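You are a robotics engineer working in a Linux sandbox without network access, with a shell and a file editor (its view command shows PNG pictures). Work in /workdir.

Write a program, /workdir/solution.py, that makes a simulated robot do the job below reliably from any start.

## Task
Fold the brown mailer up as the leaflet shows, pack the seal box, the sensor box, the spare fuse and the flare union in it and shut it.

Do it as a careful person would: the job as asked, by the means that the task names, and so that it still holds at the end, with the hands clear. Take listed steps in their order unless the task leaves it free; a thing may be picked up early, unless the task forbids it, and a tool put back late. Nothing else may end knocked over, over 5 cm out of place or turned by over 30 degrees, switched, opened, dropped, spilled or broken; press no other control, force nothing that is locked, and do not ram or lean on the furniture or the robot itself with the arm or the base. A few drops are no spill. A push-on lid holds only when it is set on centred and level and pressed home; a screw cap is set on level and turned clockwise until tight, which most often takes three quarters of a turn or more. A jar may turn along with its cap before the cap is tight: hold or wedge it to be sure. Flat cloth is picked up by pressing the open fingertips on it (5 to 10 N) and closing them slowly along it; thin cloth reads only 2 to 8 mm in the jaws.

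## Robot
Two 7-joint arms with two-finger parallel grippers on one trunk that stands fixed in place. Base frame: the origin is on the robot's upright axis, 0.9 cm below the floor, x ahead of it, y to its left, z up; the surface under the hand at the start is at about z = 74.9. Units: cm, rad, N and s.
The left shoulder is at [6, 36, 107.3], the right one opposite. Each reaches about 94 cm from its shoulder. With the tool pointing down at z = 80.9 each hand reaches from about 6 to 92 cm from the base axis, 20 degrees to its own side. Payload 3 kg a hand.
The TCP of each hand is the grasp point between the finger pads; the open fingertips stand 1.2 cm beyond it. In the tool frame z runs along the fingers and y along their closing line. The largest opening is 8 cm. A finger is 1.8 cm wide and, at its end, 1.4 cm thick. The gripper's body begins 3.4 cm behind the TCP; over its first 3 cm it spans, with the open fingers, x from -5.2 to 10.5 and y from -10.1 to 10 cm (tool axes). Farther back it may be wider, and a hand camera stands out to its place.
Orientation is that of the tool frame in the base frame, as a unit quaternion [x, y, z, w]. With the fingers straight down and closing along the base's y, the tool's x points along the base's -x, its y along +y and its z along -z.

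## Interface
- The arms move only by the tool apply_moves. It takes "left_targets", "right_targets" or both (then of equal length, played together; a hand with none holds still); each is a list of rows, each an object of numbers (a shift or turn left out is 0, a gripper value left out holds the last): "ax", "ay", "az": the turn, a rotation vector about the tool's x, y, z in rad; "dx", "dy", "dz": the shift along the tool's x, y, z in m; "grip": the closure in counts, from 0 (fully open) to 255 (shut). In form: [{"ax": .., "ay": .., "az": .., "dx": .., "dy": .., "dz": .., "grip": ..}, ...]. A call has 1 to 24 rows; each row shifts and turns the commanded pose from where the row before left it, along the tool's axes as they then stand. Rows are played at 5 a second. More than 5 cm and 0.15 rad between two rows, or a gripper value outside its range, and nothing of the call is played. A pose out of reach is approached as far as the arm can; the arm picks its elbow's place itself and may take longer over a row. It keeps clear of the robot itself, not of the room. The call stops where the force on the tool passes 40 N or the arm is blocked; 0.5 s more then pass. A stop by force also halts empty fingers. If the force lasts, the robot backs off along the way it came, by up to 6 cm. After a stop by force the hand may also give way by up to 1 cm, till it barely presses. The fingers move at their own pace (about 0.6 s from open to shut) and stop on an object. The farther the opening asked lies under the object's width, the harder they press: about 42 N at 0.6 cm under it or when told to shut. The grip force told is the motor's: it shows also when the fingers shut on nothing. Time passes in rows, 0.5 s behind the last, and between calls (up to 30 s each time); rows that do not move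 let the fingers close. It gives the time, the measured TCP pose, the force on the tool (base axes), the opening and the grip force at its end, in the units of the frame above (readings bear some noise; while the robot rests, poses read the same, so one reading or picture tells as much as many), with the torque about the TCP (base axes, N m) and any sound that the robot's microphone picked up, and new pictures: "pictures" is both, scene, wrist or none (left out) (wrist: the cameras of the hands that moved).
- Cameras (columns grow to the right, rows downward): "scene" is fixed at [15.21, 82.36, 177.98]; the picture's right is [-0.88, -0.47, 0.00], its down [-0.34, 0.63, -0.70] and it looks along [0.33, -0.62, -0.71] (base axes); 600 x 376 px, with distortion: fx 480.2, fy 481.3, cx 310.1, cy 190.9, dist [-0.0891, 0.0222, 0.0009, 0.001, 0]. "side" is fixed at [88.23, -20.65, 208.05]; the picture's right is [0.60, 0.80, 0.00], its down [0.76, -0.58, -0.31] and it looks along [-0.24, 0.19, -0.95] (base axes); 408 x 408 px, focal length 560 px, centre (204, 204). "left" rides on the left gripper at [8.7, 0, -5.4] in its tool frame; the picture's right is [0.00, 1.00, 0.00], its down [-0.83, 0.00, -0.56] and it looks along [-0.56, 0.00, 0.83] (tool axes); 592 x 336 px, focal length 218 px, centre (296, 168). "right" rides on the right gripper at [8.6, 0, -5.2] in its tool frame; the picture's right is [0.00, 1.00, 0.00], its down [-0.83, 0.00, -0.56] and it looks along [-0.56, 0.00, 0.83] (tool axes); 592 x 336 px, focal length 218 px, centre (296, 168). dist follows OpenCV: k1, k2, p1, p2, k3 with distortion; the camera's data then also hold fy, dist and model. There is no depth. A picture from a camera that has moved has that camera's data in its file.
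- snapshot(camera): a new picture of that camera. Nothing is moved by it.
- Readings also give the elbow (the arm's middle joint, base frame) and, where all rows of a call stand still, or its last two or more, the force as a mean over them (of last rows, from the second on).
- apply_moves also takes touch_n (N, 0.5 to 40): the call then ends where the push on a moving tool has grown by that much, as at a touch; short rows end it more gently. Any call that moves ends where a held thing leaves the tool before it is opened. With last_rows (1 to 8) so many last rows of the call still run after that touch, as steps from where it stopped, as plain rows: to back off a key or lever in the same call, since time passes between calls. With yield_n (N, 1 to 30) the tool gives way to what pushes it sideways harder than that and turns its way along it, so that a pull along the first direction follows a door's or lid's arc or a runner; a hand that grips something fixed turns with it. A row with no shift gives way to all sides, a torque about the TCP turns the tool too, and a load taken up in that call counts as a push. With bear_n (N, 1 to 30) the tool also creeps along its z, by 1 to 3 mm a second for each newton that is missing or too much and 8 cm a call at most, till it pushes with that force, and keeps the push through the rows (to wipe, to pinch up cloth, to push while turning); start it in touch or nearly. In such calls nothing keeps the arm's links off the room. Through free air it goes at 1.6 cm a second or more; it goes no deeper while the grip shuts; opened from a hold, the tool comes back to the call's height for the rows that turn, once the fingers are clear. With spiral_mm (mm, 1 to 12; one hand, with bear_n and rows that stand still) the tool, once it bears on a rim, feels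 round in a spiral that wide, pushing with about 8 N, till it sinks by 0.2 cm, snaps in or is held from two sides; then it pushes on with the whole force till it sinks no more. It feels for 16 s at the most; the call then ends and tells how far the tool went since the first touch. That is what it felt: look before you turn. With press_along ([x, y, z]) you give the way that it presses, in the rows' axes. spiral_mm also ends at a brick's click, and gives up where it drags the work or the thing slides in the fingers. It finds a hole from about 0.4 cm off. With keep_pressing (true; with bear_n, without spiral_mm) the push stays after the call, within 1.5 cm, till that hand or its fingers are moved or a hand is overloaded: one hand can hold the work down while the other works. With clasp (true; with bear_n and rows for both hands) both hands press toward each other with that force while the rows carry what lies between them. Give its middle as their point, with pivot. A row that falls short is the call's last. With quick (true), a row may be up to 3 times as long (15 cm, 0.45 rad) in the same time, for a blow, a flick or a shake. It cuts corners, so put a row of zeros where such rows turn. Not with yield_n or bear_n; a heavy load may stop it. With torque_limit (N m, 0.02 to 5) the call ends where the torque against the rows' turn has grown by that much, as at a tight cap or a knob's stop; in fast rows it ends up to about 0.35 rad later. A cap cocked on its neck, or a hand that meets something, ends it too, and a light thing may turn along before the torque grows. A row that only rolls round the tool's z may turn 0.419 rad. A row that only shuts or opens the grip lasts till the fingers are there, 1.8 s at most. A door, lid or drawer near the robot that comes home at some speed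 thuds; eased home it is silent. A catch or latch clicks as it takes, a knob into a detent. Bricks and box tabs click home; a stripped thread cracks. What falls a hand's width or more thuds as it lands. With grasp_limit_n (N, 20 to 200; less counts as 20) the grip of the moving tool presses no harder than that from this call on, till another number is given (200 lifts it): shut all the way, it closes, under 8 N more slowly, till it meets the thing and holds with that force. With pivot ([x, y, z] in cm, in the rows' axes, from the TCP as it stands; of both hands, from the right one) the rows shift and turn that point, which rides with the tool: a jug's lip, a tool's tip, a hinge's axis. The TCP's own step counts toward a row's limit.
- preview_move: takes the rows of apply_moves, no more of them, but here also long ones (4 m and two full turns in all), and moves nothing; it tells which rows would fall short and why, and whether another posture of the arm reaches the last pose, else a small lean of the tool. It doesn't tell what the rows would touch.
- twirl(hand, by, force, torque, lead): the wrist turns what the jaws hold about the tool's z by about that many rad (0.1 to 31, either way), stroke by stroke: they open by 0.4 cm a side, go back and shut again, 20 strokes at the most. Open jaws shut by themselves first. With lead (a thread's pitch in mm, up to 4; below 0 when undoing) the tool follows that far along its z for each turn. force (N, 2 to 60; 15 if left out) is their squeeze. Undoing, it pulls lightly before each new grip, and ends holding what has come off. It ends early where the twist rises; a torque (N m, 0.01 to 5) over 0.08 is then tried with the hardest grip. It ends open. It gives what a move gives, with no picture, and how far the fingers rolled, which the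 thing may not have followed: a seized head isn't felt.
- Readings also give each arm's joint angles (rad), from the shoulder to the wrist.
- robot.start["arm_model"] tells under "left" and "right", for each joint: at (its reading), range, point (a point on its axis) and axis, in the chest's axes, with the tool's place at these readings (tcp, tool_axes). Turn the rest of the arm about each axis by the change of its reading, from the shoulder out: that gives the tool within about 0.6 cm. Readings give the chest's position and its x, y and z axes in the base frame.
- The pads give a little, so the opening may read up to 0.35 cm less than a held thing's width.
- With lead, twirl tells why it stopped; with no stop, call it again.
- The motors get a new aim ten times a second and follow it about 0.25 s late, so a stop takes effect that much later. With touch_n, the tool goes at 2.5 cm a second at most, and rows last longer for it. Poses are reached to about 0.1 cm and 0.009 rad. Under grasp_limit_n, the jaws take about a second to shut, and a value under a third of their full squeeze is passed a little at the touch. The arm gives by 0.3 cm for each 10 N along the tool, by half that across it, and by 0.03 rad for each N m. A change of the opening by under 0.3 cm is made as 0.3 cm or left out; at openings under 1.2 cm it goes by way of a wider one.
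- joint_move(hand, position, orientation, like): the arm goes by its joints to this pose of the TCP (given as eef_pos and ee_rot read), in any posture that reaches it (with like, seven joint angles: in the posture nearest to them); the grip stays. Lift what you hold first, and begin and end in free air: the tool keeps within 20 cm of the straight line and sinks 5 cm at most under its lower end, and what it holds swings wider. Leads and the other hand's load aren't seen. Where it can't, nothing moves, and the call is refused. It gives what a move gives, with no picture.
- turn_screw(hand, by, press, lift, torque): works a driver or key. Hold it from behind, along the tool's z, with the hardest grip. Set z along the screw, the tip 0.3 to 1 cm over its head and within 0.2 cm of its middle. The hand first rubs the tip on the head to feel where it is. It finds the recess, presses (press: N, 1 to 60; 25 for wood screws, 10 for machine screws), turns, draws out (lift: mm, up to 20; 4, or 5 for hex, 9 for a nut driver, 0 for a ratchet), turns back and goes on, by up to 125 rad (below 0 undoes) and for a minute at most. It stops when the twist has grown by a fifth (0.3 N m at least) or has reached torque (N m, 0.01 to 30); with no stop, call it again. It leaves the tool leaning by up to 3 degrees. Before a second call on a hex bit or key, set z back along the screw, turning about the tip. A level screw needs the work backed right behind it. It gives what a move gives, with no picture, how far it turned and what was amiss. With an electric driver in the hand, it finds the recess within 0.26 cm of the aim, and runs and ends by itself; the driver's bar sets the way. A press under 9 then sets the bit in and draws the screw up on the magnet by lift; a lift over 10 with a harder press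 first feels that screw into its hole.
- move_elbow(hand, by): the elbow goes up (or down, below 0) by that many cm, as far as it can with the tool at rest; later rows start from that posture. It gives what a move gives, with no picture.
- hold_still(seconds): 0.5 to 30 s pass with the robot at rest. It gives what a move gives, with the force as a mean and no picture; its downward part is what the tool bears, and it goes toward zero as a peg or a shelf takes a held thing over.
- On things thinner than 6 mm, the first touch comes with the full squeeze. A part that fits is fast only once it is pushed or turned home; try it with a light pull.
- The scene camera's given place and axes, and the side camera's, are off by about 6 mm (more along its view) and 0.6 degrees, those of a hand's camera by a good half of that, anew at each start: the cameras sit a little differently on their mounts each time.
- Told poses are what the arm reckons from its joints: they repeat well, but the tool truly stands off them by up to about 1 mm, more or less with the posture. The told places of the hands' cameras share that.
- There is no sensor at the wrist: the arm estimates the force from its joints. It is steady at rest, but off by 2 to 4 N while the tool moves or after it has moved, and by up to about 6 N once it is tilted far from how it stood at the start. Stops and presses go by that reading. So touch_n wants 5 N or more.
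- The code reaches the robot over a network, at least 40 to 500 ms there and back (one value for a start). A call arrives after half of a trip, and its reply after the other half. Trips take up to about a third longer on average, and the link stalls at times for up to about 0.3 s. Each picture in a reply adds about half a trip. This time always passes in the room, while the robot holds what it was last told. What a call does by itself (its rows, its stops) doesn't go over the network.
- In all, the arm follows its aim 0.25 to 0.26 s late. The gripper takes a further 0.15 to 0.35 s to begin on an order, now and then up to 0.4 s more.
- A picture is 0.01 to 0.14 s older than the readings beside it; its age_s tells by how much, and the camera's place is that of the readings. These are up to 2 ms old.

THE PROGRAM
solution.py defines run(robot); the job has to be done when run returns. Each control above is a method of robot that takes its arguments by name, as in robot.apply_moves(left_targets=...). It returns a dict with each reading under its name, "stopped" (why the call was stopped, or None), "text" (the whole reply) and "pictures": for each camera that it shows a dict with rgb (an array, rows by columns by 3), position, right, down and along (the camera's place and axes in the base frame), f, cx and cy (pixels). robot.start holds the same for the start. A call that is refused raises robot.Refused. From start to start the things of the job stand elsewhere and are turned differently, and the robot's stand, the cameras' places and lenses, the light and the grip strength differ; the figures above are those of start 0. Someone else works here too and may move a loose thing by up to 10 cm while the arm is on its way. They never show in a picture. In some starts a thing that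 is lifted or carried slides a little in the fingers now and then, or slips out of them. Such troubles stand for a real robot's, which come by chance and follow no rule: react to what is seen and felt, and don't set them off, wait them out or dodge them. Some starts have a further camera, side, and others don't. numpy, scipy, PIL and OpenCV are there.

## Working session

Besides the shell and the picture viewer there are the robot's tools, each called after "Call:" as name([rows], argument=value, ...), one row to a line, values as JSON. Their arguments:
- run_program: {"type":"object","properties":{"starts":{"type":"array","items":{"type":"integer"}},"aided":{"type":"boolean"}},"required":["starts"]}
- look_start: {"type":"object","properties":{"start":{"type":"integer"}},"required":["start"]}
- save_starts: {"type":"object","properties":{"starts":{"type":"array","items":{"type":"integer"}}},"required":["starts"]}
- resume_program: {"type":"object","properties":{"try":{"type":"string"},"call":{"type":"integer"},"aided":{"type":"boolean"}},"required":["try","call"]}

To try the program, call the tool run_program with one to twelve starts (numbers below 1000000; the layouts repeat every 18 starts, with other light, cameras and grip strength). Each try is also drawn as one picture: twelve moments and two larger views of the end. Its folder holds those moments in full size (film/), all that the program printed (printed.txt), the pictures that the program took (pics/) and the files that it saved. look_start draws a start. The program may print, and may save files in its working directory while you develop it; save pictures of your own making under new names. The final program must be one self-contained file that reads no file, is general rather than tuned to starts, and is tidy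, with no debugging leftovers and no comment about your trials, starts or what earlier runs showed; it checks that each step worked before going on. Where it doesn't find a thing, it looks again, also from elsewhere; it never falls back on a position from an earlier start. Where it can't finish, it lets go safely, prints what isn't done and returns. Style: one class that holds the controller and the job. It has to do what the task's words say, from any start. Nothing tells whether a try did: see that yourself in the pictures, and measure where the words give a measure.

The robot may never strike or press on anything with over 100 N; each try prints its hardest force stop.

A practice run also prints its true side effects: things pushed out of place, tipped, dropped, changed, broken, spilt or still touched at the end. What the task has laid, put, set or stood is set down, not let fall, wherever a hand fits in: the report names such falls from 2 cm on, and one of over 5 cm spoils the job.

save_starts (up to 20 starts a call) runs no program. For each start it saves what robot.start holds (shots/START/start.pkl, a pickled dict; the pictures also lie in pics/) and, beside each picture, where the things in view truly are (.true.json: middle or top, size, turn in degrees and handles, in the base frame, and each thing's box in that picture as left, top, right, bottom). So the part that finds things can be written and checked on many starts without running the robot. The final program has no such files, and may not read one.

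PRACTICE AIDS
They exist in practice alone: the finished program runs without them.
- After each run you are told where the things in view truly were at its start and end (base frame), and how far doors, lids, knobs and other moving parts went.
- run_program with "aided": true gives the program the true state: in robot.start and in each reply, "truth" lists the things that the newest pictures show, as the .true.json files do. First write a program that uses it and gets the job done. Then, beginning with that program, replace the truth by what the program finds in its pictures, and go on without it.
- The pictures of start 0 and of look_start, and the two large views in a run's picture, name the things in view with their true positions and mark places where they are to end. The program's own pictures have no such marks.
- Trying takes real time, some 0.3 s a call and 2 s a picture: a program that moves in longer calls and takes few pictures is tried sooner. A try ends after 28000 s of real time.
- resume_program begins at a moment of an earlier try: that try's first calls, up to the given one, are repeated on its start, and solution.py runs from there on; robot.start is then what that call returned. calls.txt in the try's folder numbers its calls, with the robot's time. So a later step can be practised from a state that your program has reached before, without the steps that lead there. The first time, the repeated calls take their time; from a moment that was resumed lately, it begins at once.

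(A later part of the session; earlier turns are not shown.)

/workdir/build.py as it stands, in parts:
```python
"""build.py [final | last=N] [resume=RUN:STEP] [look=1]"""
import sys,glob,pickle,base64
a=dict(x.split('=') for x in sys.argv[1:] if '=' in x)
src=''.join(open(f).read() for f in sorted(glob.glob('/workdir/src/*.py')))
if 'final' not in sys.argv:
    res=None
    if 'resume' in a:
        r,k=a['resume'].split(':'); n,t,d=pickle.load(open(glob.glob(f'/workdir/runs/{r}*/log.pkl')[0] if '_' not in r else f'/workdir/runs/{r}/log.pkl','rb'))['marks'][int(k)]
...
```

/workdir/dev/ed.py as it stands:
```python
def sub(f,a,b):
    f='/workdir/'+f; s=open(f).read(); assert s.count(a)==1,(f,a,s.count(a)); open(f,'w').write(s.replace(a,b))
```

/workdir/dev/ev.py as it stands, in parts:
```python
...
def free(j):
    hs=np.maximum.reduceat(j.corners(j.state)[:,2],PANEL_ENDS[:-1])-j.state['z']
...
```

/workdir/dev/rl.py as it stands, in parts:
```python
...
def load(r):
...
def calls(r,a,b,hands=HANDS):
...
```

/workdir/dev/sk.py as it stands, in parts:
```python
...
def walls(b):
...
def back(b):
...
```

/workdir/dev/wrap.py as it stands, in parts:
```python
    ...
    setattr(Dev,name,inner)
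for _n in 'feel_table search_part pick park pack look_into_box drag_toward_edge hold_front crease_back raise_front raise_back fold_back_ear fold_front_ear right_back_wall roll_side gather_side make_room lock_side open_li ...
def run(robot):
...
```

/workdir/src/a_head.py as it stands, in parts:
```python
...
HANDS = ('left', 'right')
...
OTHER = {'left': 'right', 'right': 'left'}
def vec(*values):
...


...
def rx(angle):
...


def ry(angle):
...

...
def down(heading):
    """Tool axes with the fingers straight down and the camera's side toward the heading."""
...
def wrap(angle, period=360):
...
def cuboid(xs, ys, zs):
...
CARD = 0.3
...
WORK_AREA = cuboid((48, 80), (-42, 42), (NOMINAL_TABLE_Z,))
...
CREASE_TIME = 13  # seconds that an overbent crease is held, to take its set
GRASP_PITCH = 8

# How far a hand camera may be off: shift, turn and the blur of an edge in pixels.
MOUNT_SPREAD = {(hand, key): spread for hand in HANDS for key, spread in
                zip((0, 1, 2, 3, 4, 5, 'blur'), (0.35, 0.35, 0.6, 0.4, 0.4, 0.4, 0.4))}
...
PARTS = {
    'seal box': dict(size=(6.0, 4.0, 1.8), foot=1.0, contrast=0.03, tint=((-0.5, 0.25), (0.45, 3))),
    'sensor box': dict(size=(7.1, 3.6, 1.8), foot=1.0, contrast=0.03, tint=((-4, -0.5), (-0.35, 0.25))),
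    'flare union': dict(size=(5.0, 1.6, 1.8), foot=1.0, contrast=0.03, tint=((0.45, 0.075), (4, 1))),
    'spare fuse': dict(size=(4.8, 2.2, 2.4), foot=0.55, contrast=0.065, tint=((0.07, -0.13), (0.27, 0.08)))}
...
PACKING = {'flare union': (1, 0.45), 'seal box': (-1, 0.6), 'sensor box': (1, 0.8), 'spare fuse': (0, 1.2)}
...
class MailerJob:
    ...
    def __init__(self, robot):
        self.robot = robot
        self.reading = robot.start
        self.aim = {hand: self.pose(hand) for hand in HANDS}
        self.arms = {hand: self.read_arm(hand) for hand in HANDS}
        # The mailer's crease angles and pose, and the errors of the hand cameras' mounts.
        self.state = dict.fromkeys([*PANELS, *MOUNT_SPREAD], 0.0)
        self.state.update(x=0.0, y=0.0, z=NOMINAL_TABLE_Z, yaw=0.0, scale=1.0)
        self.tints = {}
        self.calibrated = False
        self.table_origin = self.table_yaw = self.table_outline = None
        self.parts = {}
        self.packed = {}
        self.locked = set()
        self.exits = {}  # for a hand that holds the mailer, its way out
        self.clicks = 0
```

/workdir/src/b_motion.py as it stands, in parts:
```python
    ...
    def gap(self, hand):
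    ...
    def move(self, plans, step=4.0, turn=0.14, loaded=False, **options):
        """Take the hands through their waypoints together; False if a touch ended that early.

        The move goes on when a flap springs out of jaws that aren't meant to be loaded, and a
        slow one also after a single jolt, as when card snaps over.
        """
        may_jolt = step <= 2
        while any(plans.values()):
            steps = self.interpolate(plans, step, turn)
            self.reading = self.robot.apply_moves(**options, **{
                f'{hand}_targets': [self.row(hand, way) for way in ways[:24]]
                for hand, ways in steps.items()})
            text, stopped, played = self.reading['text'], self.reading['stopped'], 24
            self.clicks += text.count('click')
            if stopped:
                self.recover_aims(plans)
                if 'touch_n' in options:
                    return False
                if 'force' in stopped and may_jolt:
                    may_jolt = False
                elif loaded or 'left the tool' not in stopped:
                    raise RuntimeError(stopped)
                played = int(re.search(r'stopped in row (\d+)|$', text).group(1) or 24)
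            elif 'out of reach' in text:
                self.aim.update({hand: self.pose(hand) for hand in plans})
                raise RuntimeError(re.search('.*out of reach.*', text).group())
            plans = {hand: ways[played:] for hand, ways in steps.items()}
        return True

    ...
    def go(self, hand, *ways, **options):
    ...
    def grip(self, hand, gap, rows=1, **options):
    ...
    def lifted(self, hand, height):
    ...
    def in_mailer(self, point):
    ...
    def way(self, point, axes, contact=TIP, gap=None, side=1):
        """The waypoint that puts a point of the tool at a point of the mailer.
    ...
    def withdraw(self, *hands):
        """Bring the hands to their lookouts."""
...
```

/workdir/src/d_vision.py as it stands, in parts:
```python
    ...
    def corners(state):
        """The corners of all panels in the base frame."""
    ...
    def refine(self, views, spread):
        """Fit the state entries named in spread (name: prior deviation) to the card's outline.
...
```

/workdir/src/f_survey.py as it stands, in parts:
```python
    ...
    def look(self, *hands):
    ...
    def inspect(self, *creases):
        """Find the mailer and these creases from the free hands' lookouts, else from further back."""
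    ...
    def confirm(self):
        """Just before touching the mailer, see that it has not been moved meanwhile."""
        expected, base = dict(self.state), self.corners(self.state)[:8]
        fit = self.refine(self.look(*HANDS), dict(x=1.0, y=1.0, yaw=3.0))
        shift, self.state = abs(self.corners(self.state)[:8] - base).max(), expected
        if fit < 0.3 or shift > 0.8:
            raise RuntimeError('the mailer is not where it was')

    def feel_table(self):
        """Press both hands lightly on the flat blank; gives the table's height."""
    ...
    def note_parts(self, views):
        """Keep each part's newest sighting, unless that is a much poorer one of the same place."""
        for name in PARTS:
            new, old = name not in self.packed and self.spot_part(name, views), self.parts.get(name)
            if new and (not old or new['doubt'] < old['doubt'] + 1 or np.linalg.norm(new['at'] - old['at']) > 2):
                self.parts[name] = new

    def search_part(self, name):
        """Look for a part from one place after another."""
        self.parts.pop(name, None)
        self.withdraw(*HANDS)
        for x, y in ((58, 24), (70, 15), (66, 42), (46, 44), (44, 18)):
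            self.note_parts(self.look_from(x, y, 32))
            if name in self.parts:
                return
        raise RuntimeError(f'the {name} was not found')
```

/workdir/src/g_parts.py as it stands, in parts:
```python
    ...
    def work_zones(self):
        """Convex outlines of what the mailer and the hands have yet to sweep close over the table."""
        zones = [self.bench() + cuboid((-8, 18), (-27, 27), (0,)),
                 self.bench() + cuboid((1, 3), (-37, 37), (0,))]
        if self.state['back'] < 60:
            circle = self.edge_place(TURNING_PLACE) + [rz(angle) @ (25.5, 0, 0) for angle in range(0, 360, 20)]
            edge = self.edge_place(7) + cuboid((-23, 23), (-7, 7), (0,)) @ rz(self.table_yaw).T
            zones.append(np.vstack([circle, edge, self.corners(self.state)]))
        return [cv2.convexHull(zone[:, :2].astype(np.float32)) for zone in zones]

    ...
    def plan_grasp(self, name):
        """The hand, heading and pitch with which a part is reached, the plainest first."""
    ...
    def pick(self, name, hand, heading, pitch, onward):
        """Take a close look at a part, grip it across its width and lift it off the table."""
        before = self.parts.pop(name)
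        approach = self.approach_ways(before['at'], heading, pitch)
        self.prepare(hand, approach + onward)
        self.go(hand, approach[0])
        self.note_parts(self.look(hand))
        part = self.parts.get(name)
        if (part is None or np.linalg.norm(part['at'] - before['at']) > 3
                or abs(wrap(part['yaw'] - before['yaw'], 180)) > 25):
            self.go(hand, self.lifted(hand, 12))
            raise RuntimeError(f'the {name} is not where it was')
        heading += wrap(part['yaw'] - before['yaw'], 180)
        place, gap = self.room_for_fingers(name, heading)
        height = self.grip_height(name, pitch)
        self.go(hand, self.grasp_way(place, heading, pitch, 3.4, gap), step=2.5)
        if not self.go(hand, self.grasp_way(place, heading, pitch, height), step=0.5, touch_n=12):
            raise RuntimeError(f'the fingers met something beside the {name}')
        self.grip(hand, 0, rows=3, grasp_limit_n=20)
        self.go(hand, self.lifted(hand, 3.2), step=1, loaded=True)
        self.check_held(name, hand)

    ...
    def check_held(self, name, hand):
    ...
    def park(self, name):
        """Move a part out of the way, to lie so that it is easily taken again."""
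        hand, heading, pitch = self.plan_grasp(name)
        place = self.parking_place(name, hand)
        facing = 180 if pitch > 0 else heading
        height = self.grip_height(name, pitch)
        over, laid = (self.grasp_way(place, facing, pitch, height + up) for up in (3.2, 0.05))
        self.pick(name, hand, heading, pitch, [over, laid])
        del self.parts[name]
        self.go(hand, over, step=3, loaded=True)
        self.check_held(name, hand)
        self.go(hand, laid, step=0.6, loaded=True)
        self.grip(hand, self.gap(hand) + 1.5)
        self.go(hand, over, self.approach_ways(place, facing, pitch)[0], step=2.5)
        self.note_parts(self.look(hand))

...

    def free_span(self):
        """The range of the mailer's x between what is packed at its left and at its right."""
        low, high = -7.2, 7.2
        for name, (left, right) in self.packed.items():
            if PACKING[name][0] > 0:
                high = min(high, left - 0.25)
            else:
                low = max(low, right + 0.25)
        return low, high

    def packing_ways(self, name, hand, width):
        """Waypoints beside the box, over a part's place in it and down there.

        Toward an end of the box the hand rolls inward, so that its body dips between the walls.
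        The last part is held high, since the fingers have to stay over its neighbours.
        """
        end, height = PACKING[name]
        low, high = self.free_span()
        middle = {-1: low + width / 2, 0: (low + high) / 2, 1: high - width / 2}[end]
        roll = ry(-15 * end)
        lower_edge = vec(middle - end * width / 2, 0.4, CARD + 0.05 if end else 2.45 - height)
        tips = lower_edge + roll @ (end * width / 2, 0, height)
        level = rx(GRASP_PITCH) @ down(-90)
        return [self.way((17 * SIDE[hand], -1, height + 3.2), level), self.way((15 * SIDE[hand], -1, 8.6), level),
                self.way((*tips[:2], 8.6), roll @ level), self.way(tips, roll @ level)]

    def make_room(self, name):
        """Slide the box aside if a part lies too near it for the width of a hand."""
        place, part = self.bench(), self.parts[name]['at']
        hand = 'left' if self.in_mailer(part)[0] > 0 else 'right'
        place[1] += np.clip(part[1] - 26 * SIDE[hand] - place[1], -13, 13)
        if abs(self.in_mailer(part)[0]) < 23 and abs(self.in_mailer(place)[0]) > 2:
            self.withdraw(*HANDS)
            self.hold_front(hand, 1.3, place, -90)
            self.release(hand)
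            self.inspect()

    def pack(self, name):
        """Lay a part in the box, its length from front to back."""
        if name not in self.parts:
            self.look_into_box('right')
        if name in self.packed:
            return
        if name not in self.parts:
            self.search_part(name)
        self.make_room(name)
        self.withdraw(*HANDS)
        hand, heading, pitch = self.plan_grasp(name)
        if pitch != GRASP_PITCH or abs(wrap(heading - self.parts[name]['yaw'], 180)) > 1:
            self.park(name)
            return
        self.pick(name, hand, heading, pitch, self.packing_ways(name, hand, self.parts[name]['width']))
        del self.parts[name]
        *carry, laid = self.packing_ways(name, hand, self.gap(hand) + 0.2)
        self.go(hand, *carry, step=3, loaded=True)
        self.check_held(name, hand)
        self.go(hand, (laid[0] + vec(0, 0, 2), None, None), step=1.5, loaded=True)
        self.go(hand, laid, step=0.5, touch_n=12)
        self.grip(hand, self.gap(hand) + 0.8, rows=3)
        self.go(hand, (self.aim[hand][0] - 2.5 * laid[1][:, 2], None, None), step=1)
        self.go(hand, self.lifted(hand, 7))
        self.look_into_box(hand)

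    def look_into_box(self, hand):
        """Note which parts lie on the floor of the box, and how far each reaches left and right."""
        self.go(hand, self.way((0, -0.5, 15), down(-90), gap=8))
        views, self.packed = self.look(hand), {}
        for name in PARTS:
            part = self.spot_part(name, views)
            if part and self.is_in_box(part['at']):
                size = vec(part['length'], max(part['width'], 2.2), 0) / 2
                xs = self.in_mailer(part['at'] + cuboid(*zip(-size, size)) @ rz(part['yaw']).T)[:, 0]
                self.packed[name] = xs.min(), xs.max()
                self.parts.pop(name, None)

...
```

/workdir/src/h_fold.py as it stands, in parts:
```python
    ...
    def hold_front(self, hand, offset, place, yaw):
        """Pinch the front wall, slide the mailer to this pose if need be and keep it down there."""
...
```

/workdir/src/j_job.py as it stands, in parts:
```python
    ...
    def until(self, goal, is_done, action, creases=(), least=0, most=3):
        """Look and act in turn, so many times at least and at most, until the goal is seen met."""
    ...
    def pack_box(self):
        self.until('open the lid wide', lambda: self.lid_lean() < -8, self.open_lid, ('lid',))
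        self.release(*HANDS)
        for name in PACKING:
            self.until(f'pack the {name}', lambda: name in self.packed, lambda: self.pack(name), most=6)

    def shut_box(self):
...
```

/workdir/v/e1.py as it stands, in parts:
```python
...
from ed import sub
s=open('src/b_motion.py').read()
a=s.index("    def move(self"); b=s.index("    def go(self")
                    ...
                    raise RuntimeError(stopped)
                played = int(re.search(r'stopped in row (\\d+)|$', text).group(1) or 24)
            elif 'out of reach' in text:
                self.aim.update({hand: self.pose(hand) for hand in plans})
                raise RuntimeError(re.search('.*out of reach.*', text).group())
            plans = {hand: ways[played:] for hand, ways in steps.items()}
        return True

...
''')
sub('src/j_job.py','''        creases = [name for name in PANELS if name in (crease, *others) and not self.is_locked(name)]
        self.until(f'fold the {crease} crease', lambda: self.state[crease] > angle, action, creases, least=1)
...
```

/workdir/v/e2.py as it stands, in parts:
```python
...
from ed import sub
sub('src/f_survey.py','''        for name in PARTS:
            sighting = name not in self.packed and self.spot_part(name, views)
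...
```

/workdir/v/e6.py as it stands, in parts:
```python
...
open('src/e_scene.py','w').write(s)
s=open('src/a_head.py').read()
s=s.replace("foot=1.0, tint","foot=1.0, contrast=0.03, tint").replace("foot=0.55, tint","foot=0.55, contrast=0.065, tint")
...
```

```bash
cd /workdir && cat > v/e7.py <<'EOF'
import sys; sys.path.insert(0,'dev')
from ed import sub
s=open('src/g_parts.py').read()
a=s.index("    def free_span(self"); b=s.index("    def packing_ways(")
s=s[:a]+'''    def free_span(self):
        """The widest range of the mailer's x that the packed parts and the lid's wings leave free."""
        taken = sorted([(-10, -7.45), *self.packed.values(), (7.45, 10)])
        return max(((left[1] + 0.25, right[0] - 0.25) for left, right in zip(taken, taken[1:])), key=np.diff)

    def carry_ways(self, name):
        """Waypoints low over the table to beside the box, well round its open lid."""
        x, y, _ = self.in_mailer(self.parts[name]['at'])
        route = [(26, y), (26, -1), (17, -1)] if y > 0 else [(17, -1)]
        return [self.way((*point, PACKING[name][1] + CARRY_HEIGHT), PACKING_AXES, side=np.sign(x))
                for point in route]

'''+s[b:]
a=s.index("    def packing_ways("); b=s.index("    def make_room(")
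s=s[:a]+'''    def packing_ways(self, name, side, width):
        """Waypoints up over a side wall, to over a part's place in the box and down there.

        Toward an end of the box the hand rolls inward, so that its body dips between the walls.
        The last part is held high, since the fingers have to stay over its neighbours.
        """
        end, height = PACKING[name]
        low, high = self.free_span()
        middle = {-1: low + width / 2, 0: (low + high) / 2, 1: high - width / 2}[end]
        roll = ry(-15 * end)
        lower_edge = vec(middle - end * width / 2, 0.4, CARD + 0.05 if end else 2.45 - height)
        tips = lower_edge + roll @ (end * width / 2, 0, height)
        return [self.way((15 * side, -1, 8.6), PACKING_AXES), self.way((*tips[:2], 8.6), roll @ PACKING_AXES),
                self.way(tips, roll @ PACKING_AXES)]

'''+s[b:]
a=s.index("    def pack(self"); b=s.index("    def look_into_box(")
s=s[:a]+'''    def pack(self, name, hand, heading):
        """Bring a part to the box, find the box anew and lay the part in it, from front to back."""
        carry, side = self.carry_ways(name), np.sign(self.in_mailer(self.parts[name]['at'])[0])
        self.pick(name, hand, heading, GRASP_PITCH, carry + self.packing_ways(name, side, self.parts[name]['width']))
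        self.go(hand, *carry, step=3, loaded=True)
        self.exits[hand] = [self.lifted(hand, 0.2 - CARRY_HEIGHT), (None, None, 6), self.lifted(hand, 12)]
        self.inspect()
        self.check_held(name, hand)
        del self.exits[hand]
        *over, laid = self.packing_ways(name, side, self.gap(hand) + 0.2)
        self.go(hand, *over, step=3, loaded=True)
        self.check_held(name, hand)
        self.go(hand, laid, step=0.5, touch_n=12)
        self.grip(hand, self.gap(hand) + 0.8, rows=3)
        self.go(hand, (self.aim[hand][0] - 2.5 * laid[1][:, 2], None, None), step=1)
        self.go(hand, self.lifted(hand, 7))
        self.look_into_box(hand)

    def pack_a_part(self):
        """Take the next step with the next part: find it, make it easy to take, or pack it."""
        name = next(name for name in PACKING if name not in self.packed)
        if name not in self.parts:
            self.look_into_box('right')
            if name not in self.packed:
                self.search_part(name)
            return
        self.make_room(name)
        hand, heading, pitch = self.plan_grasp(name)
        if pitch == GRASP_PITCH and abs(wrap(heading - self.parts[name]['yaw'], 180)) < 1:
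            self.pack(name, hand, heading)
        else:
            self.park(name)

'''+s[b:]
open('src/g_parts.py','w').write(s)
sub('src/g_parts.py','''        views, self.packed = self.look(hand), {}
''','''        views, self.packed = self.confirm(), {}
''')
sub('src/g_parts.py','''            self.withdraw(*HANDS)
            self.hold_front(hand, 1.3, place, -90)''','''            self.hold_front(hand, 1.3, place, -90)''')
sub('src/g_parts.py',"- place[1], -13, 13)","- place[1], -18, 18)")
sub('src/g_parts.py',"cuboid((-8, 18), (-27, 27), (0,))","cuboid((-8, 40), (-27, 27), (0,))")
sub('src/g_parts.py',"self.go(hand, self.lifted(hand, 3.2), step=1, loaded=True)","del self.parts[name]\n        self.go(hand, self.lifted(hand, CARRY_HEIGHT), step=1, loaded=True)")
sub('src/g_parts.py',"for up in (3.2, 0.05))","for up in (CARRY_HEIGHT, 0.05))")
sub('src/g_parts.py','''[over, laid])
        del self.parts[name]
''','''[over, laid])
''')
sub('src/g_parts.py',"self.go(hand, laid, step=0.6, loaded=True)","self.go(hand, laid, step=0.5, touch_n=12)")
sub('src/a_head.py',"GRASP_PITCH = 8\n","GRASP_PITCH = 8\nPACKING_AXES = rx(GRASP_PITCH) @ down(-90)\nCARRY_HEIGHT = 3.2  # just over the other parts\n")
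sub('src/a_head.py',"for a hand that holds the mailer, its way out","for a hand that holds something, its way to let go and leave")
sub('src/f_survey.py','''        """Just before touching the mailer, see that it has not been moved meanwhile."""
        expected, base = dict(self.state), self.corners(self.state)[:8]
        fit = self.refine(self.look(*HANDS), dict(x=1.0, y=1.0, yaw=3.0))
''','''        """See from where the hands are that the mailer has not been moved meanwhile."""
        expected, base, views = dict(self.state), self.corners(self.state)[:8], self.look(*HANDS)
        fit = self.refine(views, dict(x=1.0, y=1.0, yaw=3.0))
''')
sub('src/f_survey.py','''            raise RuntimeError('the mailer is not where it was')
''','''            raise RuntimeError('the mailer is not where it was')
        return views
''')
sub('src/f_survey.py','''        """Keep each part's newest sighting, unless that is a much poorer one of the same place."""
''','''        """Keep each part's best sighting, or a newer one that shows it a little way off."""
''')
sub('src/f_survey.py',"new['doubt'] < old['doubt'] + 1 or np.linalg.norm(new['at'] - old['at']) > 2):","new['doubt'] < old['doubt'] or 2 < np.linalg.norm(new['at'] - old['at']) < 14):")
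sub('src/j_job.py','''        for name in PACKING:
            self.until(f'pack the {name}', lambda: name in self.packed, lambda: self.pack(name), most=6)
''','''        self.until('pack the parts', lambda: len(self.packed) == len(PARTS), self.pack_a_part, most=18)
''')
EOF
python v/e7.py; cat > v/c7.py <<'EOF'
import sys; sys.path.insert(0,'dev')
from rl import *
import os
for d in sorted(glob.glob('runs/042*')):
    r=os.path.basename(d); _,L=load(r); o=[]
    for lk in L['looks']:
        if 'look_into_box' in lk['stack']:
            j,v=look(r,lk['n']); b=j.corners(j.state)[:8]; f=j.refine([v],dict(x=1.,y=1.,yaw=3.)); o.append(f'{f:.2f}/{abs(j.corners(j.state)[:8]-b).max():.2f}')
    print(r,*o)
EOF
python v/c7.py; sed -n '/step 12/,/step 13/p' runs/042_start134/log.txt | cut -c1-250; grep -h "passed its" runs/042_start12[68]/log.txt | cut -c1-200
```

```text
042_start126 0.60/0.14 0.75/0.12 0.75/0.11 0.64/0.11
042_start127 0.69/0.07 0.70/0.04 0.75/0.13 0.72/0.15
042_start128 1.00/0.15 0.93/0.24 0.95/0.17 1.00/0.06
042_start129
042_start130 0.97/0.20 0.52/0.09 0.64/0.09 0.97/0.17
042_start131 0.95/0.13 0.84/0.07 0.90/0.06 0.98/0.13
042_start132 0.92/0.12 0.65/0.15 0.68/0.18 0.84/0.04
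042_start133 0.95/0.16 1.00/0.09 1.00/0.11 0.94/0.18
042_start134 0.84/0.18 0.67/0.15 0.74/0.17 0.83/0.16
042_start135 0.84/0.28 0.94/0.03 0.95/0.49 0.75/0.13
042_start136 0.98/0.23 0.00/0.00 1.00/0.20 0.00/0.00 0.88/0.16
042_start139 0.67/0.17 0.85/0.07 0.85/0.10 0.69/0.05
224 t554 == step 12 lock the left side
225 t554 fit 0.99 (54.9,-2.8,-90.1) err -0.12 0.11 -0.06 -0.1 tilt 0 lfe=91/88 lbe=89
225 t554   hold_front right 7 -90 Fmax 0 0
233 t580   roll_side left Fmax 4 7 stopped in row 6 (right hand): the force on the tool passed its limit at 49 N (the readings are from after the
235 t585   lock_side left Fmax 7 7
235 t585 !! RuntimeError: the side flap is not between the fingers ['<lambda>:1447', 'lock_side:1263']
237 t585 at failure (54.9,-2.8,-90.1) err -0.22 0.31 -0.06 -0.1 tilt 0 lfe=91/89 lbe=89/92 low=10/0
247 t603 fit 0.94 (55.2,-3.4,-90.1) err -0.05 -0.04 -0.06 -0.1 tilt 0 lfe=91 lbe=89 low=3
251 t610   confirm 0.76 0.18
255 t615 fit 0.97 (55.0,-3.4,-90.1) err -0.08 0.05 -0.06 -0.1 tilt 0 lfe=91/88 lbe=89 low=3
255 t615   hold_front right 7 -90 Fmax 3 8
263 t638   roll_side left Fmax 4 8
271 t660   lock_side left Fmax 19 14 heard: click, click
273 t662 fit 0.98 (55.1,-3.4,-89.8) err -0.10 0.02 -0.06 0.2 tilt 0
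273 t662 == step 13 open the lid wide
453 t939   shut_lid Fmax 24 10 stopped in row 3 (left hand): the force on the tool passed its limit at 40 N (the readings are from after the 
439 t889   shut_lid Fmax 11 11 stopped in row 2 (left hand): the force on the tool passed its limit at 40 N (the readings are from after the 
```

```bash
cd /workdir && cat > v/c6.py <<'EOF'
import sys; sys.path.insert(0,'dev')
from rl import *
calls('042_start134',226,231); print(); calls('042_start134',257,260); print(); calls('042_start126',448,456)
EOF
python v/c6.py | cut -c1-190
```

```text
226 joint ['roll_side'] | [-26.09  -1.03  30.94] d[-0.02 -0.02 -0.04] F[ 1. -2. -1.] g7.99 | [ 6.56 -5.54  4.98] d[-0.08  0.06  0.38] F[ 1. -1.  6.] g0.29
227 apply ['roll_side'] | [-29.87   2.01   7.76] d[0.08 0.01 0.04] F[-2. -2. -0.] g4.61 | [ 6.56 -5.54  4.98] d[-0.08  0.06  0.38] F[ 2. -2.  6.] g0.29
228 apply ['roll_side'] | [-25.46   1.99   2.95] d[ 0.06 -0.01  0.04] F[-1. -2.  2.] g4.61 | [ 7.19 -5.64  6.57] d[-0.05 -0.04  0.08] F[-1. -1. -1.] g0.5
229 apply ['roll_side'] | [-22.09   2.04   3.  ] d[ 0.06  0.04 -0.03] F[-3. -2. -1.] g4.61 | [ 7.2  -5.62  6.57] d[-0.04 -0.02  0.08] F[-1. -2. -0.] g0.22
230 apply ['roll_side'] | [-21.2    2.01   5.2 ] d[-0.07  0.02 -0.33] F[-0. -2. -0.] g4.61 | [ 6.79 -5.3   6.52] d[0.14 0.3  1.93] F[-1. -1.  1.] g0.22 stopped in row 6 (right hand): the for
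231 apply ['roll_side'] | [-12.76  -1.3   11.89] d[-0.03 -0.1   0.  ] F[-1. -3.  1.] g4.61 | [ 6.81 -5.31  6.52] d[ 0.02 -0.01  0.  ] F[-0. -1. -0.] g0.22

257 apply ['roll_side'] | [-29.88   2.01   7.69] d[ 0.07  0.01 -0.03] F[-0. -2.  1.] g4.57 | [ 6.68 -5.55  4.85] d[ 0.   -0.01  0.25] F[-1. -2.  7.] g0.29
258 apply ['roll_side'] | [-25.55   2.04   2.95] d[-0.03  0.04  0.04] F[-1. -1.  1.] g4.57 | [ 7.3  -5.55  6.48] d[ 0.02 -0.01 -0.01] F[ 0. -1. -1.] g0.29
259 apply ['roll_side'] | [-22.13   2.02   3.03] d[0.02 0.02 0.  ] F[-2. -2.  1.] g4.57 | [ 7.38 -5.5   6.44] d[ 0.1   0.04 -0.05] F[ 1. -2. -2.] g0.29
260 apply ['roll_side'] | [-21.13   2.01   5.5 ] d[-0.    0.01 -0.03] F[-2. -0. -2.] g4.57 | [ 6.66 -5.52  4.86] d[-0.02  0.02  0.26] F[ 1. -3.  5.] g0.29

448 apply ['shut_lid'] | [-10.93   0.04   6.72] d[-0.05  0.17  0.72] F[-0. -1. 24.] g6.99 | [-0.07 -1.91  8.57] d[ 0.05  0.01 -0.02] F[-1.  0.  2.] g6.29
449 apply ['shut_lid'] | [-10.97   0.03   6.67] d[-0.09  0.16  0.67] F[-1.  0. 22.] g6.99 | [ 0.05 -4.74  7.1 ] d[0.05 0.02 0.21] F[ 2. -2.  7.] g6.26
450 hold_ ['shut_lid'] | [-10.97   0.03   6.67] d[-0.09  0.16  0.67] F[-1.  0. 22.] g6.99 | [ 0.05 -4.73  7.1 ] d[0.05 0.03 0.21] F[ 2. -1.  7.] g6.26
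451 apply ['shut_lid'] | [-10.99   0.01   6.67] d[-0.11  0.14  0.67] F[-1. -0. 22.] g6.99 | [ 0.08 -2.91 17.16] d[ 0.08  0.09 -0.04] F[ 0.  1. -2.] g6.27
452 apply ['shut_lid'] | [-10.93  -0.19   7.32] d[-0.05 -0.07 -0.18] F[ 0. -1. -0.] g6.99 | [ 0.07 -2.93 17.1 ] d[ 0.07  0.07 -0.1 ] F[2. 1. 0.] g6.27
453 apply ['shut_lid'] | [-18.89  -0.24  16.85] d[-0.02 -0.14 -0.15] F[ 1. -3.  1.] g6.99 | [ 0.08 -2.92 17.09] d[ 0.08  0.08 -0.11] F[ 1.  2. -1.] g6.27
454 apply [] | [-25.27  -1.32  30.84] d[-0.09 -0.13 -0.06] F[-0. -0.  2.] g6.99 | [24.63 -0.71 30.8 ] d[-0.03  0.08 -0.1 ] F[-0.  2. -1.] g6.27
```

```bash
cd /workdir && cat > v/c6.py <<'EOF'
import sys; sys.path.insert(0,'dev')
from rl import *
import os
for d in sorted(glob.glob('runs/042*')):
    r=os.path.basename(d); _,L=load(r); o={}
    for n,name,rep,notes,aim,stack,more in L['calls']:
        if stack and stack[-1] in('fold_tuck','shut_lid','raise_front','raise_back','crease_back') and 'left_eef_pos' in rep:
            for h in more['exits']:
                dz=rep[h+'_eef_pos'][2]-aim[h][0][2]
                if dz>.12: o.setdefault(stack[-1],[]).append((dz,rep[h+'_wrist_force'][2],np.linalg.norm(rep[OTHER[h]+'_wrist_force'])))
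    print(r[9:],*[f'{k} {np.median(v,0)[0]:.2f} {np.median(v,0)[1]:.0f}N o{np.max(v,0)[2]:.0f} |' for k,v in o.items()])
calls('042_start128',430,439)
EOF
python v/c6.py | cut -c1-200
```

```text
126 crease_back 0.64 18N o5 | raise_front 1.01 29N o24 | raise_back 0.90 27N o27 | fold_tuck 0.79 20N o7 | shut_lid 0.73 20N o10 |
127 crease_back 0.55 16N o4 | raise_front 0.92 26N o23 | raise_back 0.83 26N o27 | fold_tuck 0.61 17N o5 | shut_lid 0.54 15N o14 |
128 crease_back 0.61 17N o5 | raise_front 0.98 24N o26 | raise_back 0.91 22N o25 | fold_tuck 0.53 13N o8 | shut_lid 0.45 10N o11 |
129
130 crease_back 0.57 16N o2 | raise_front 0.92 25N o20 | raise_back 0.86 21N o26 | fold_tuck 0.71 16N o9 | shut_lid 0.66 15N o10 |
131 crease_back 0.57 15N o3 | raise_front 0.95 22N o23 | raise_back 0.89 19N o23 | fold_tuck 0.75 16N o6 | shut_lid 0.65 14N o10 |
132 crease_back 0.57 16N o3 | raise_front 0.93 26N o22 | raise_back 0.86 20N o27 | fold_tuck 0.71 19N o7 | shut_lid 0.69 18N o12 |
133 crease_back 0.59 15N o4 | raise_front 0.93 24N o25 | raise_back 0.85 22N o24 | fold_tuck 0.74 17N o9 | shut_lid 0.71 18N o9 |
134 crease_back 0.60 15N o5 | raise_front 0.94 22N o23 | raise_back 0.90 22N o25 | fold_tuck 0.80 17N o3 | shut_lid 0.76 15N o9 |
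135 crease_back 0.61 17N o3 | raise_front 0.95 21N o24 | raise_back 0.82 23N o25 | fold_tuck 0.56 14N o8 | shut_lid 0.49 14N o10 |
136 crease_back 0.57 16N o3 | raise_front 0.93 23N o22 | raise_back 0.83 20N o26 | fold_tuck 0.71 16N o8 | shut_lid 0.68 14N o12 |
139 crease_back 0.61 19N o5 | raise_front 0.99 27N o18 | raise_back 0.85 24N o27 | fold_tuck 0.65 15N o6 | shut_lid 0.63 13N o13 |
430 apply ['shut_lid'] | [-11.08  -0.02   6.44] d[-0.01  0.08  0.45] F[-1. -1. 10.] g6.98 | [ 0.02 -1.86 13.16] d[0.02 0.02 0.09] F[1. 0. 3.] g6.28
431 apply ['shut_lid'] | [-11.09  -0.     6.44] d[-0.02  0.1   0.45] F[-1. -0. 10.] g6.98 | [-0.05 -0.23 11.11] d[-0.05 -0.1   0.52] F[ 0. -5. 10.] g6.36
432 apply ['shut_lid'] | [-11.1   -0.     6.44] d[-0.03  0.1   0.45] F[-1.  0. 11.] g6.98 | [-0.03 -1.84  8.37] d[-0.03 -0.02  0.27] F[-3.  0.  7.] g6.44
433 apply ['shut_lid'] | [-11.09   0.04   6.46] d[-0.02  0.14  0.47] F[-0.  1. -0.] g6.98 | [-0.05 -1.93  8.56] d[-0.05  2.84  1.67] F[ 2. -2.  2.] g6.28 stopped in row 2 (left hand): the force on the
434 apply ['shut_lid'] | [-11.09  -0.01   6.44] d[-0.02  0.09  0.45] F[-0.  0.  8.] g6.94 | [-0.05 -1.93  8.54] d[ 0.    0.   -0.02] F[ 2. -2.  3.] g6.28
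435 apply ['shut_lid'] | [-11.08  -0.05   6.4 ] d[-0.01  0.05  0.41] F[ 0. -0.  7.] g6.94 | [ 0.03 -4.73  7.12] d[0.03 0.04 0.23] F[ 5. -0.  9.] g6.28
436 hold_ ['shut_lid'] | [-11.08  -0.05   6.4 ] d[-0.01  0.05  0.41] F[ 0. -0.  8.] g6.98 | [ 0.02 -4.73  7.12] d[0.02 0.04 0.23] F[ 5. -0.  9.] g6.28
437 apply ['shut_lid'] | [-11.09  -0.05   6.39] d[-0.02  0.05  0.4 ] F[-0. -1.  8.] g6.98 | [ 0.03 -2.96 17.15] d[ 0.03  0.04 -0.05] F[ 2.  1. -0.] g6.28
438 apply ['shut_lid'] | [-11.04  -0.13   7.44] d[ 0.03 -0.03 -0.06] F[ 1. -1. -1.] g6.98 | [ 0.06 -2.94 17.09] d[ 0.06  0.06 -0.11] F[ 2.  2. -0.] g6.28
439 apply ['shut_lid'] | [-19.09  -0.25  17.01] d[-0.03 -0.12  0.01] F[ 0. -0. -1.] g6.98 | [ 0.06 -2.94 17.09] d[ 0.06  0.06 -0.11] F[3. 1. 0.] g6.28
```

```bash
cd /workdir && cat > v/e8.py <<'EOF'
import sys; sys.path.insert(0,'dev')
from ed import sub
sub('src/b_motion.py','''                if 'force' in stopped and may_jolt:
                    may_jolt = False
                elif loaded or 'left the tool' not in stopped:
                    raise RuntimeError(stopped)
                played = int(re.search(r'stopped in row (\\d+)|$', text).group(1) or 24)
''','''                played = int(re.search(r'stopped in row (\\d+)|$', text).group(1) or 24)
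                if 'force' in stopped and may_jolt:
                    may_jolt, played = False, played - 1
                elif loaded or 'left the tool' not in stopped:
                    raise RuntimeError(stopped)
''')
EOF
python v/e8.py; sed -i "s/search_part pick park pack look_into_box/search_part pick park pack look_into_box/" dev/wrap.py; python build.py look=1; python -m pyflakes solution.py 2>/dev/null | head
```

```text
1578 lines
```

Call:
run_program(starts=[129,136,137,138,140,141,142,143,144,146,151,157], aided=true)

```text
start 129: the program ran to its end; ended at 843 s after 414 calls; force stops 0; side effects: none; picture: runs/043_start129/film.png
truly, at the start (base frame, cm): brown mailer middle [54.8, 4.7, 74.9], turned -79.0 degrees; seal box middle [71.0, 32.1, 75.7], turned 94.0 degrees; brown mailer inside top [55.2, 4.8, 75.1], turned -79.0 degrees; sensor box middle [61.3, 31.8, 75.7], turned 139.0 degrees; spare fuse middle [48.9, -26.6, 76.0], turned 58.0 degrees; flare union middle [68.4, -32.4, 75.7], turned 119.0 degrees; brown mailer left inner wall middle [51.2, 23.7, 74.9], turned to 0.0 degrees (shut 90.0, open 0.0); brown mailer left wall top middle [51.8, 20.5, 74.9], turned to 0.0 degrees (shut 90.0, open 0.0); brown mailer left back ear middle [60.9, 18.1, 74.9], turned to 0.0 degrees (shut 90.0, open 0.0); brown mailer left outer wall middle [52.4, 17.3, 74.9], turned to -0.0 degrees (shut 90.0, open 0.0); brown mailer left lid wing middle [69.6, 18.6, 74.9], turned to 0.0 degrees (shut 90.0, open 0.0); brown mailer left front ear middle [44.2, 15.0, 74.9], turned to -0.0 degrees (shut 90.0, open 0.0); brown mailer back wall middle [63.2, 6.3, 74.9], turned to -0.0 degrees (shut 90.0, open 0.0); brown mailer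 lid middle [71.5, 7.9, 74.9], turned to -0.0 degrees (shut 90.0, open 0.0); brown mailer front wall middle [46.3, 3.2, 74.9], turned to 0.0 degrees (shut 90.0, open 0.0); brown mailer right inner wall middle [58.3, -14.2, 74.9], turned to 0.0 degrees (shut 90.0, open 0.0)
truly, at the end (base frame, cm): brown mailer middle [54.7, 0.2, 74.9], turned -90.0 degrees; seal box middle [55.3, 5.4, 76.0], turned 179.0 degrees; sensor box middle [55.1, -2.4, 76.0], turned 180.0 degrees; spare fuse middle [55.5, 1.6, 76.3], turned -1.0 degrees; flare union middle [55.2, -6.0, 76.0], turned 180.0 degrees; brown mailer left wall top middle [54.7, 9.7, 80.8], turned to 87.9 degrees (shut 90.0, open 0.0); brown mailer right wall top middle [54.6, -9.3, 80.8], turned to 89.0 degrees (shut 90.0, open 0.0); brown mailer left outer wall middle [54.7, 10.1, 77.9], turned to 89.5 degrees (shut 90.0, open 0.0); brown mailer right outer wall middle [54.6, -9.6, 77.9], turned to 89.5 degrees (shut 90.0, open 0.0); brown mailer left lid wing middle [54.8, 8.7, 78.4], turned to 95.9 degrees (shut 90.0, open 0.0); brown mailer right lid wing middle [54.7, -8.3, 78.4], turned to 95.6 degrees (shut 90.0, open 0.0); brown mailer left inner wall middle [54.7, 9.3, 78.0], turned to 91.4 degrees (shut 90.0, open 0.0); brown mailer left front ear middle [51.5, 9.7, 77.8], turned to 89.5 degrees (shut 90.0, open 0.0); brown mailer right inner wall middle [54.6, -8.9, 77.9], turned to 90.3 degrees (shut 90.0, open 0.0); brown mailer right front ear middle [51.4, -9.3, 77.8], turned to 89.5 degrees (shut 90.0, open 0.0); brown mailer left back ear middle [57.8, 9.7, 77.7], turned to 89.5 degrees (shut 90.0, open 0.0)
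truly, parts that move: brown mailer left inner wall turns from 90 (shut) to 0 (open) degrees: 0 at the start, 0 to 110 on the way, 91.4 at the end; brown mailer left wall top turns from 90 (shut) to 0 (open) degrees: 0 at the start, -0.3 to 99.1 on the way, 87.9 at the end; brown mailer left back ear turns from 90 (shut) to 0 (open) degrees: 0 at the start, -53.6 to 155.5 on the way, 89.5 at the end; brown mailer left outer wall turns from 90 (shut) to 0 (open) degrees: -0 at the start, -0 to 90.4 on the way, 89.5 at the end; brown mailer left lid wing turns from 90 (shut) to 0 (open) degrees: 0 at the start, 0 to 172 on the way, 95.9 at the end; brown mailer left front ear turns from 90 (shut) to 0 (open) degrees: -0 at the start, -64.4 to 151.1 on the way, 89.5 at the end; brown mailer back wall turns from 90 (shut) to 0 (open) degrees: -0 at the start, -0 to 154.6 on the way, 91.2 at the end; brown mailer lid turns from 90 (shut) to 0 (open) degrees: -0 at the start, -39.9 to 91.2 on the way, 91.2 at the end
The mailer is folded, packed and shut.

start 136: the program ran to its end; ended at 873 s after 430 calls; force stops 0; side effects: none; picture: runs/043_start136/film.png
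truly, at the start (base frame, cm): brown mailer middle [65.9, 8.8, 73.7], turned 167.0 degrees; seal box middle [78.6, 24.4, 74.5], turned 48.0 degrees; brown mailer inside top [65.8, 8.5, 73.9], turned 167.0 degrees; sensor box middle [70.2, 34.3, 74.5], turned 50.0 degrees; spare fuse middle [46.7, -17.0, 74.8], turned -38.0 degrees; flare union middle [56.6, -34.6, 74.6], turned -128.0 degrees; brown mailer right front ear middle [56.1, 19.8, 73.7], turned to -0.0 degrees (shut 90.0, open 0.0); brown mailer right wall top middle [50.2, 12.5, 73.7], turned to 0.0 degrees (shut 90.0, open 0.0); brown mailer right inner wall middle [47.1, 13.2, 73.7], turned to 0.0 degrees (shut 90.0, open 0.0); brown mailer right outer wall middle [53.4, 11.7, 73.7], turned to -0.0 degrees (shut 90.0, open 0.0); brown mailer front wall middle [67.8, 17.2, 73.7], turned to 0.0 degrees (shut 90.0, open 0.0); brown mailer right back ear middle [52.3, 3.3, 73.7], turned to 0.0 degrees (shut 90.0, open 0.0); brown mailer back wall middle [63.9, 0.5, 73.7], turned to -0.0 degrees (shut 90.0, open 0.0); brown mailer tuck flap middle [60.2, -15.6, 73.7], turned to -0.0 degrees (shut 90.0, open 0.0); brown mailer right lid wing middle [51.4, -5.4, 73.7], turned to 0.0 degrees (shut 90.0, open 0.0); brown mailer lid middle [62.0, -7.8, 73.7], turned to -0.0 degrees (shut 90.0, open 0.0)
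truly, at the end (base frame, cm): brown mailer middle [54.9, -0.3, 73.7], turned -91.0 degrees; seal box middle [55.6, 5.0, 74.8], turned -1.0 degrees; brown mailer inside top [55.3, -0.3, 73.9], turned -91.0 degrees; sensor box middle [55.3, -3.1, 74.8], turned 0.0 degrees; spare fuse middle [55.4, 0.6, 75.1], turned -1.0 degrees; brown mailer right wall top middle [54.7, -9.8, 79.7], turned to 86.1 degrees (shut 90.0, open 0.0); brown mailer left wall top middle [55.1, 9.2, 79.6], turned to 87.8 degrees (shut 90.0, open 0.0); brown mailer right outer wall middle [54.7, -10.2, 76.7], turned to 89.5 degrees (shut 90.0, open 0.0); brown mailer left outer wall middle [55.1, 9.5, 76.7], turned to 89.5 degrees (shut 90.0, open 0.0); brown mailer right lid wing middle [54.8, -8.8, 77.2], turned to 95.0 degrees (shut 90.0, open 0.0); brown mailer right inner wall middle [54.8, -9.5, 76.8], turned to 93.2 degrees (shut 90.0, open 0.0); brown mailer left lid wing middle [55.1, 8.2, 77.2], turned to 95.8 degrees (shut 90.0, open 0.0); brown mailer left inner wall middle [55.1, 8.8, 76.8], turned to 91.5 degrees (shut 90.0, open 0.0); brown mailer left front ear middle [51.9, 9.3, 76.6], turned to 89.5 degrees (shut 90.0, open 0.0); brown mailer right back ear middle [57.8, -9.9, 76.5], turned to 89.5 degrees (shut 90.0, open 0.0); brown mailer left back ear middle [58.2, 9.1, 76.5], turned to 89.5 degrees (shut 90.0, open 0.0)
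truly, parts that move: brown mailer right front ear turns from 90 (shut) to 0 (open) degrees: -0 at the start, -65.4 to 151.3 on the way, 89.5 at the end; brown mailer right wall top turns from 90 (shut) to 0 (open) degrees: 0 at the start, -0.1 to 87.8 on the way, 86.1 at the end; brown mailer right inner wall turns from 90 (shut) to 0 (open) degrees: 0 at the start, -0.1 to 112 on the way, 93.2 at the end; brown mailer right outer wall turns from 90 (shut) to 0 (open) degrees: -0 at the start, -0 to 90.4 on the way, 89.5 at the end; brown mailer front wall turns from 90 (shut) to 0 (open) degrees: 0 at the start, 0 to 156.9 on the way, 89.3 at the end; brown mailer right back ear turns from 90 (shut) to 0 (open) degrees: 0 at the start, -54.1 to 151.5 on the way, 89.5 at the end; brown mailer back wall turns from 90 (shut) to 0 (open) degrees: -0 at the start, -0 to 154.7 on the way, 91.1 at the end; brown mailer tuck flap turns from 90 (shut) to 0 (open) degrees: -0 at the start, -2.7 to 107.3 on the way, 88.3 at the end
The mailer is folded, packed and shut.

start 137: the program ran to its end; ended at 882 s after 417 calls; force stops 1, the hardest at 40 N; side effects: none; picture: runs/043_start137/film.png
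truly, at the start (base frame, cm): brown mailer middle [52.0, 13.7, 74.0], turned -40.0 degrees; seal box middle [58.4, 48.4, 74.8], turned 26.0 degrees; brown mailer inside top [52.2, 14.0, 74.1], turned -40.0 degrees; sensor box middle [67.3, 46.8, 74.7], turned 143.0 degrees; spare fuse middle [49.3, -13.8, 75.0], turned -30.0 degrees; flare union middle [57.3, -8.0, 74.9], turned 7.0 degrees; brown mailer left lid wing middle [54.5, 33.8, 74.0], turned to 0.0 degrees (shut 90.0, open 0.0); brown mailer right front ear middle [55.8, -0.5, 74.0], turned to -0.0 degrees (shut 90.0, open 0.0); brown mailer left back ear middle [48.1, 27.9, 74.0], turned to 0.0 degrees (shut 90.0, open 0.0); brown mailer front wall middle [46.5, 7.1, 74.0], turned to 0.0 degrees (shut 90.0, open 0.0); brown mailer right outer wall middle [61.8, 5.5, 74.0], turned to -0.0 degrees (shut 90.0, open 0.0); brown mailer left inner wall middle [37.1, 26.0, 74.0], turned to 0.0 degrees (shut 90.0, open 0.0); brown mailer right wall top middle [64.3, 3.4, 74.0], turned to 0.0 degrees (shut 90.0, open 0.0); brown mailer left wall top middle [39.6, 24.0, 74.0], turned to 0.0 degrees (shut 90.0, open 0.0); brown mailer right inner wall middle [66.8, 1.4, 74.0], turned to 0.0 degrees (shut 90.0, open 0.0); brown mailer tuck flap middle [68.0, 33.1, 74.0], turned to -0.0 degrees (shut 90.0, open 0.0)
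truly, at the end (base frame, cm): brown mailer middle [55.4, 1.9, 74.0], turned -90.0 degrees; seal box middle [55.8, 7.1, 75.1], turned -1.0 degrees; brown mailer inside top [55.8, 1.8, 74.1], turned -90.0 degrees; sensor box middle [55.7, -1.2, 75.0], turned 179.0 degrees; spare fuse middle [55.6, 2.9, 75.3], turned 0.0 degrees; flare union middle [55.9, -4.5, 75.2], turned 1.0 degrees; brown mailer left wall top middle [55.4, 11.4, 79.9], turned to 89.3 degrees (shut 90.0, open 0.0); brown mailer right wall top middle [55.3, -7.7, 79.9], turned to 82.2 degrees (shut 90.0, open 0.0); brown mailer left outer wall middle [55.4, 11.7, 77.0], turned to 89.5 degrees (shut 90.0, open 0.0); brown mailer left lid wing middle [55.5, 10.3, 77.5], turned to 97.0 degrees (shut 90.0, open 0.0); brown mailer left inner wall middle [55.4, 11.0, 77.0], turned to 90.0 degrees (shut 90.0, open 0.0); brown mailer left front ear middle [52.2, 11.4, 76.8], turned to 89.5 degrees (shut 90.0, open 0.0); brown mailer right outer wall middle [55.3, -8.0, 77.0], turned to 89.6 degrees (shut 90.0, open 0.0); brown mailer left back ear middle [58.5, 11.3, 76.8], turned to 89.5 degrees (shut 90.0, open 0.0); brown mailer right lid wing middle [55.4, -6.6, 77.5], turned to 96.1 degrees (shut 90.0, open 0.0); brown mailer right inner wall middle [55.3, -7.3, 77.1], turned to 97.0 degrees (shut 90.0, open 0.0)
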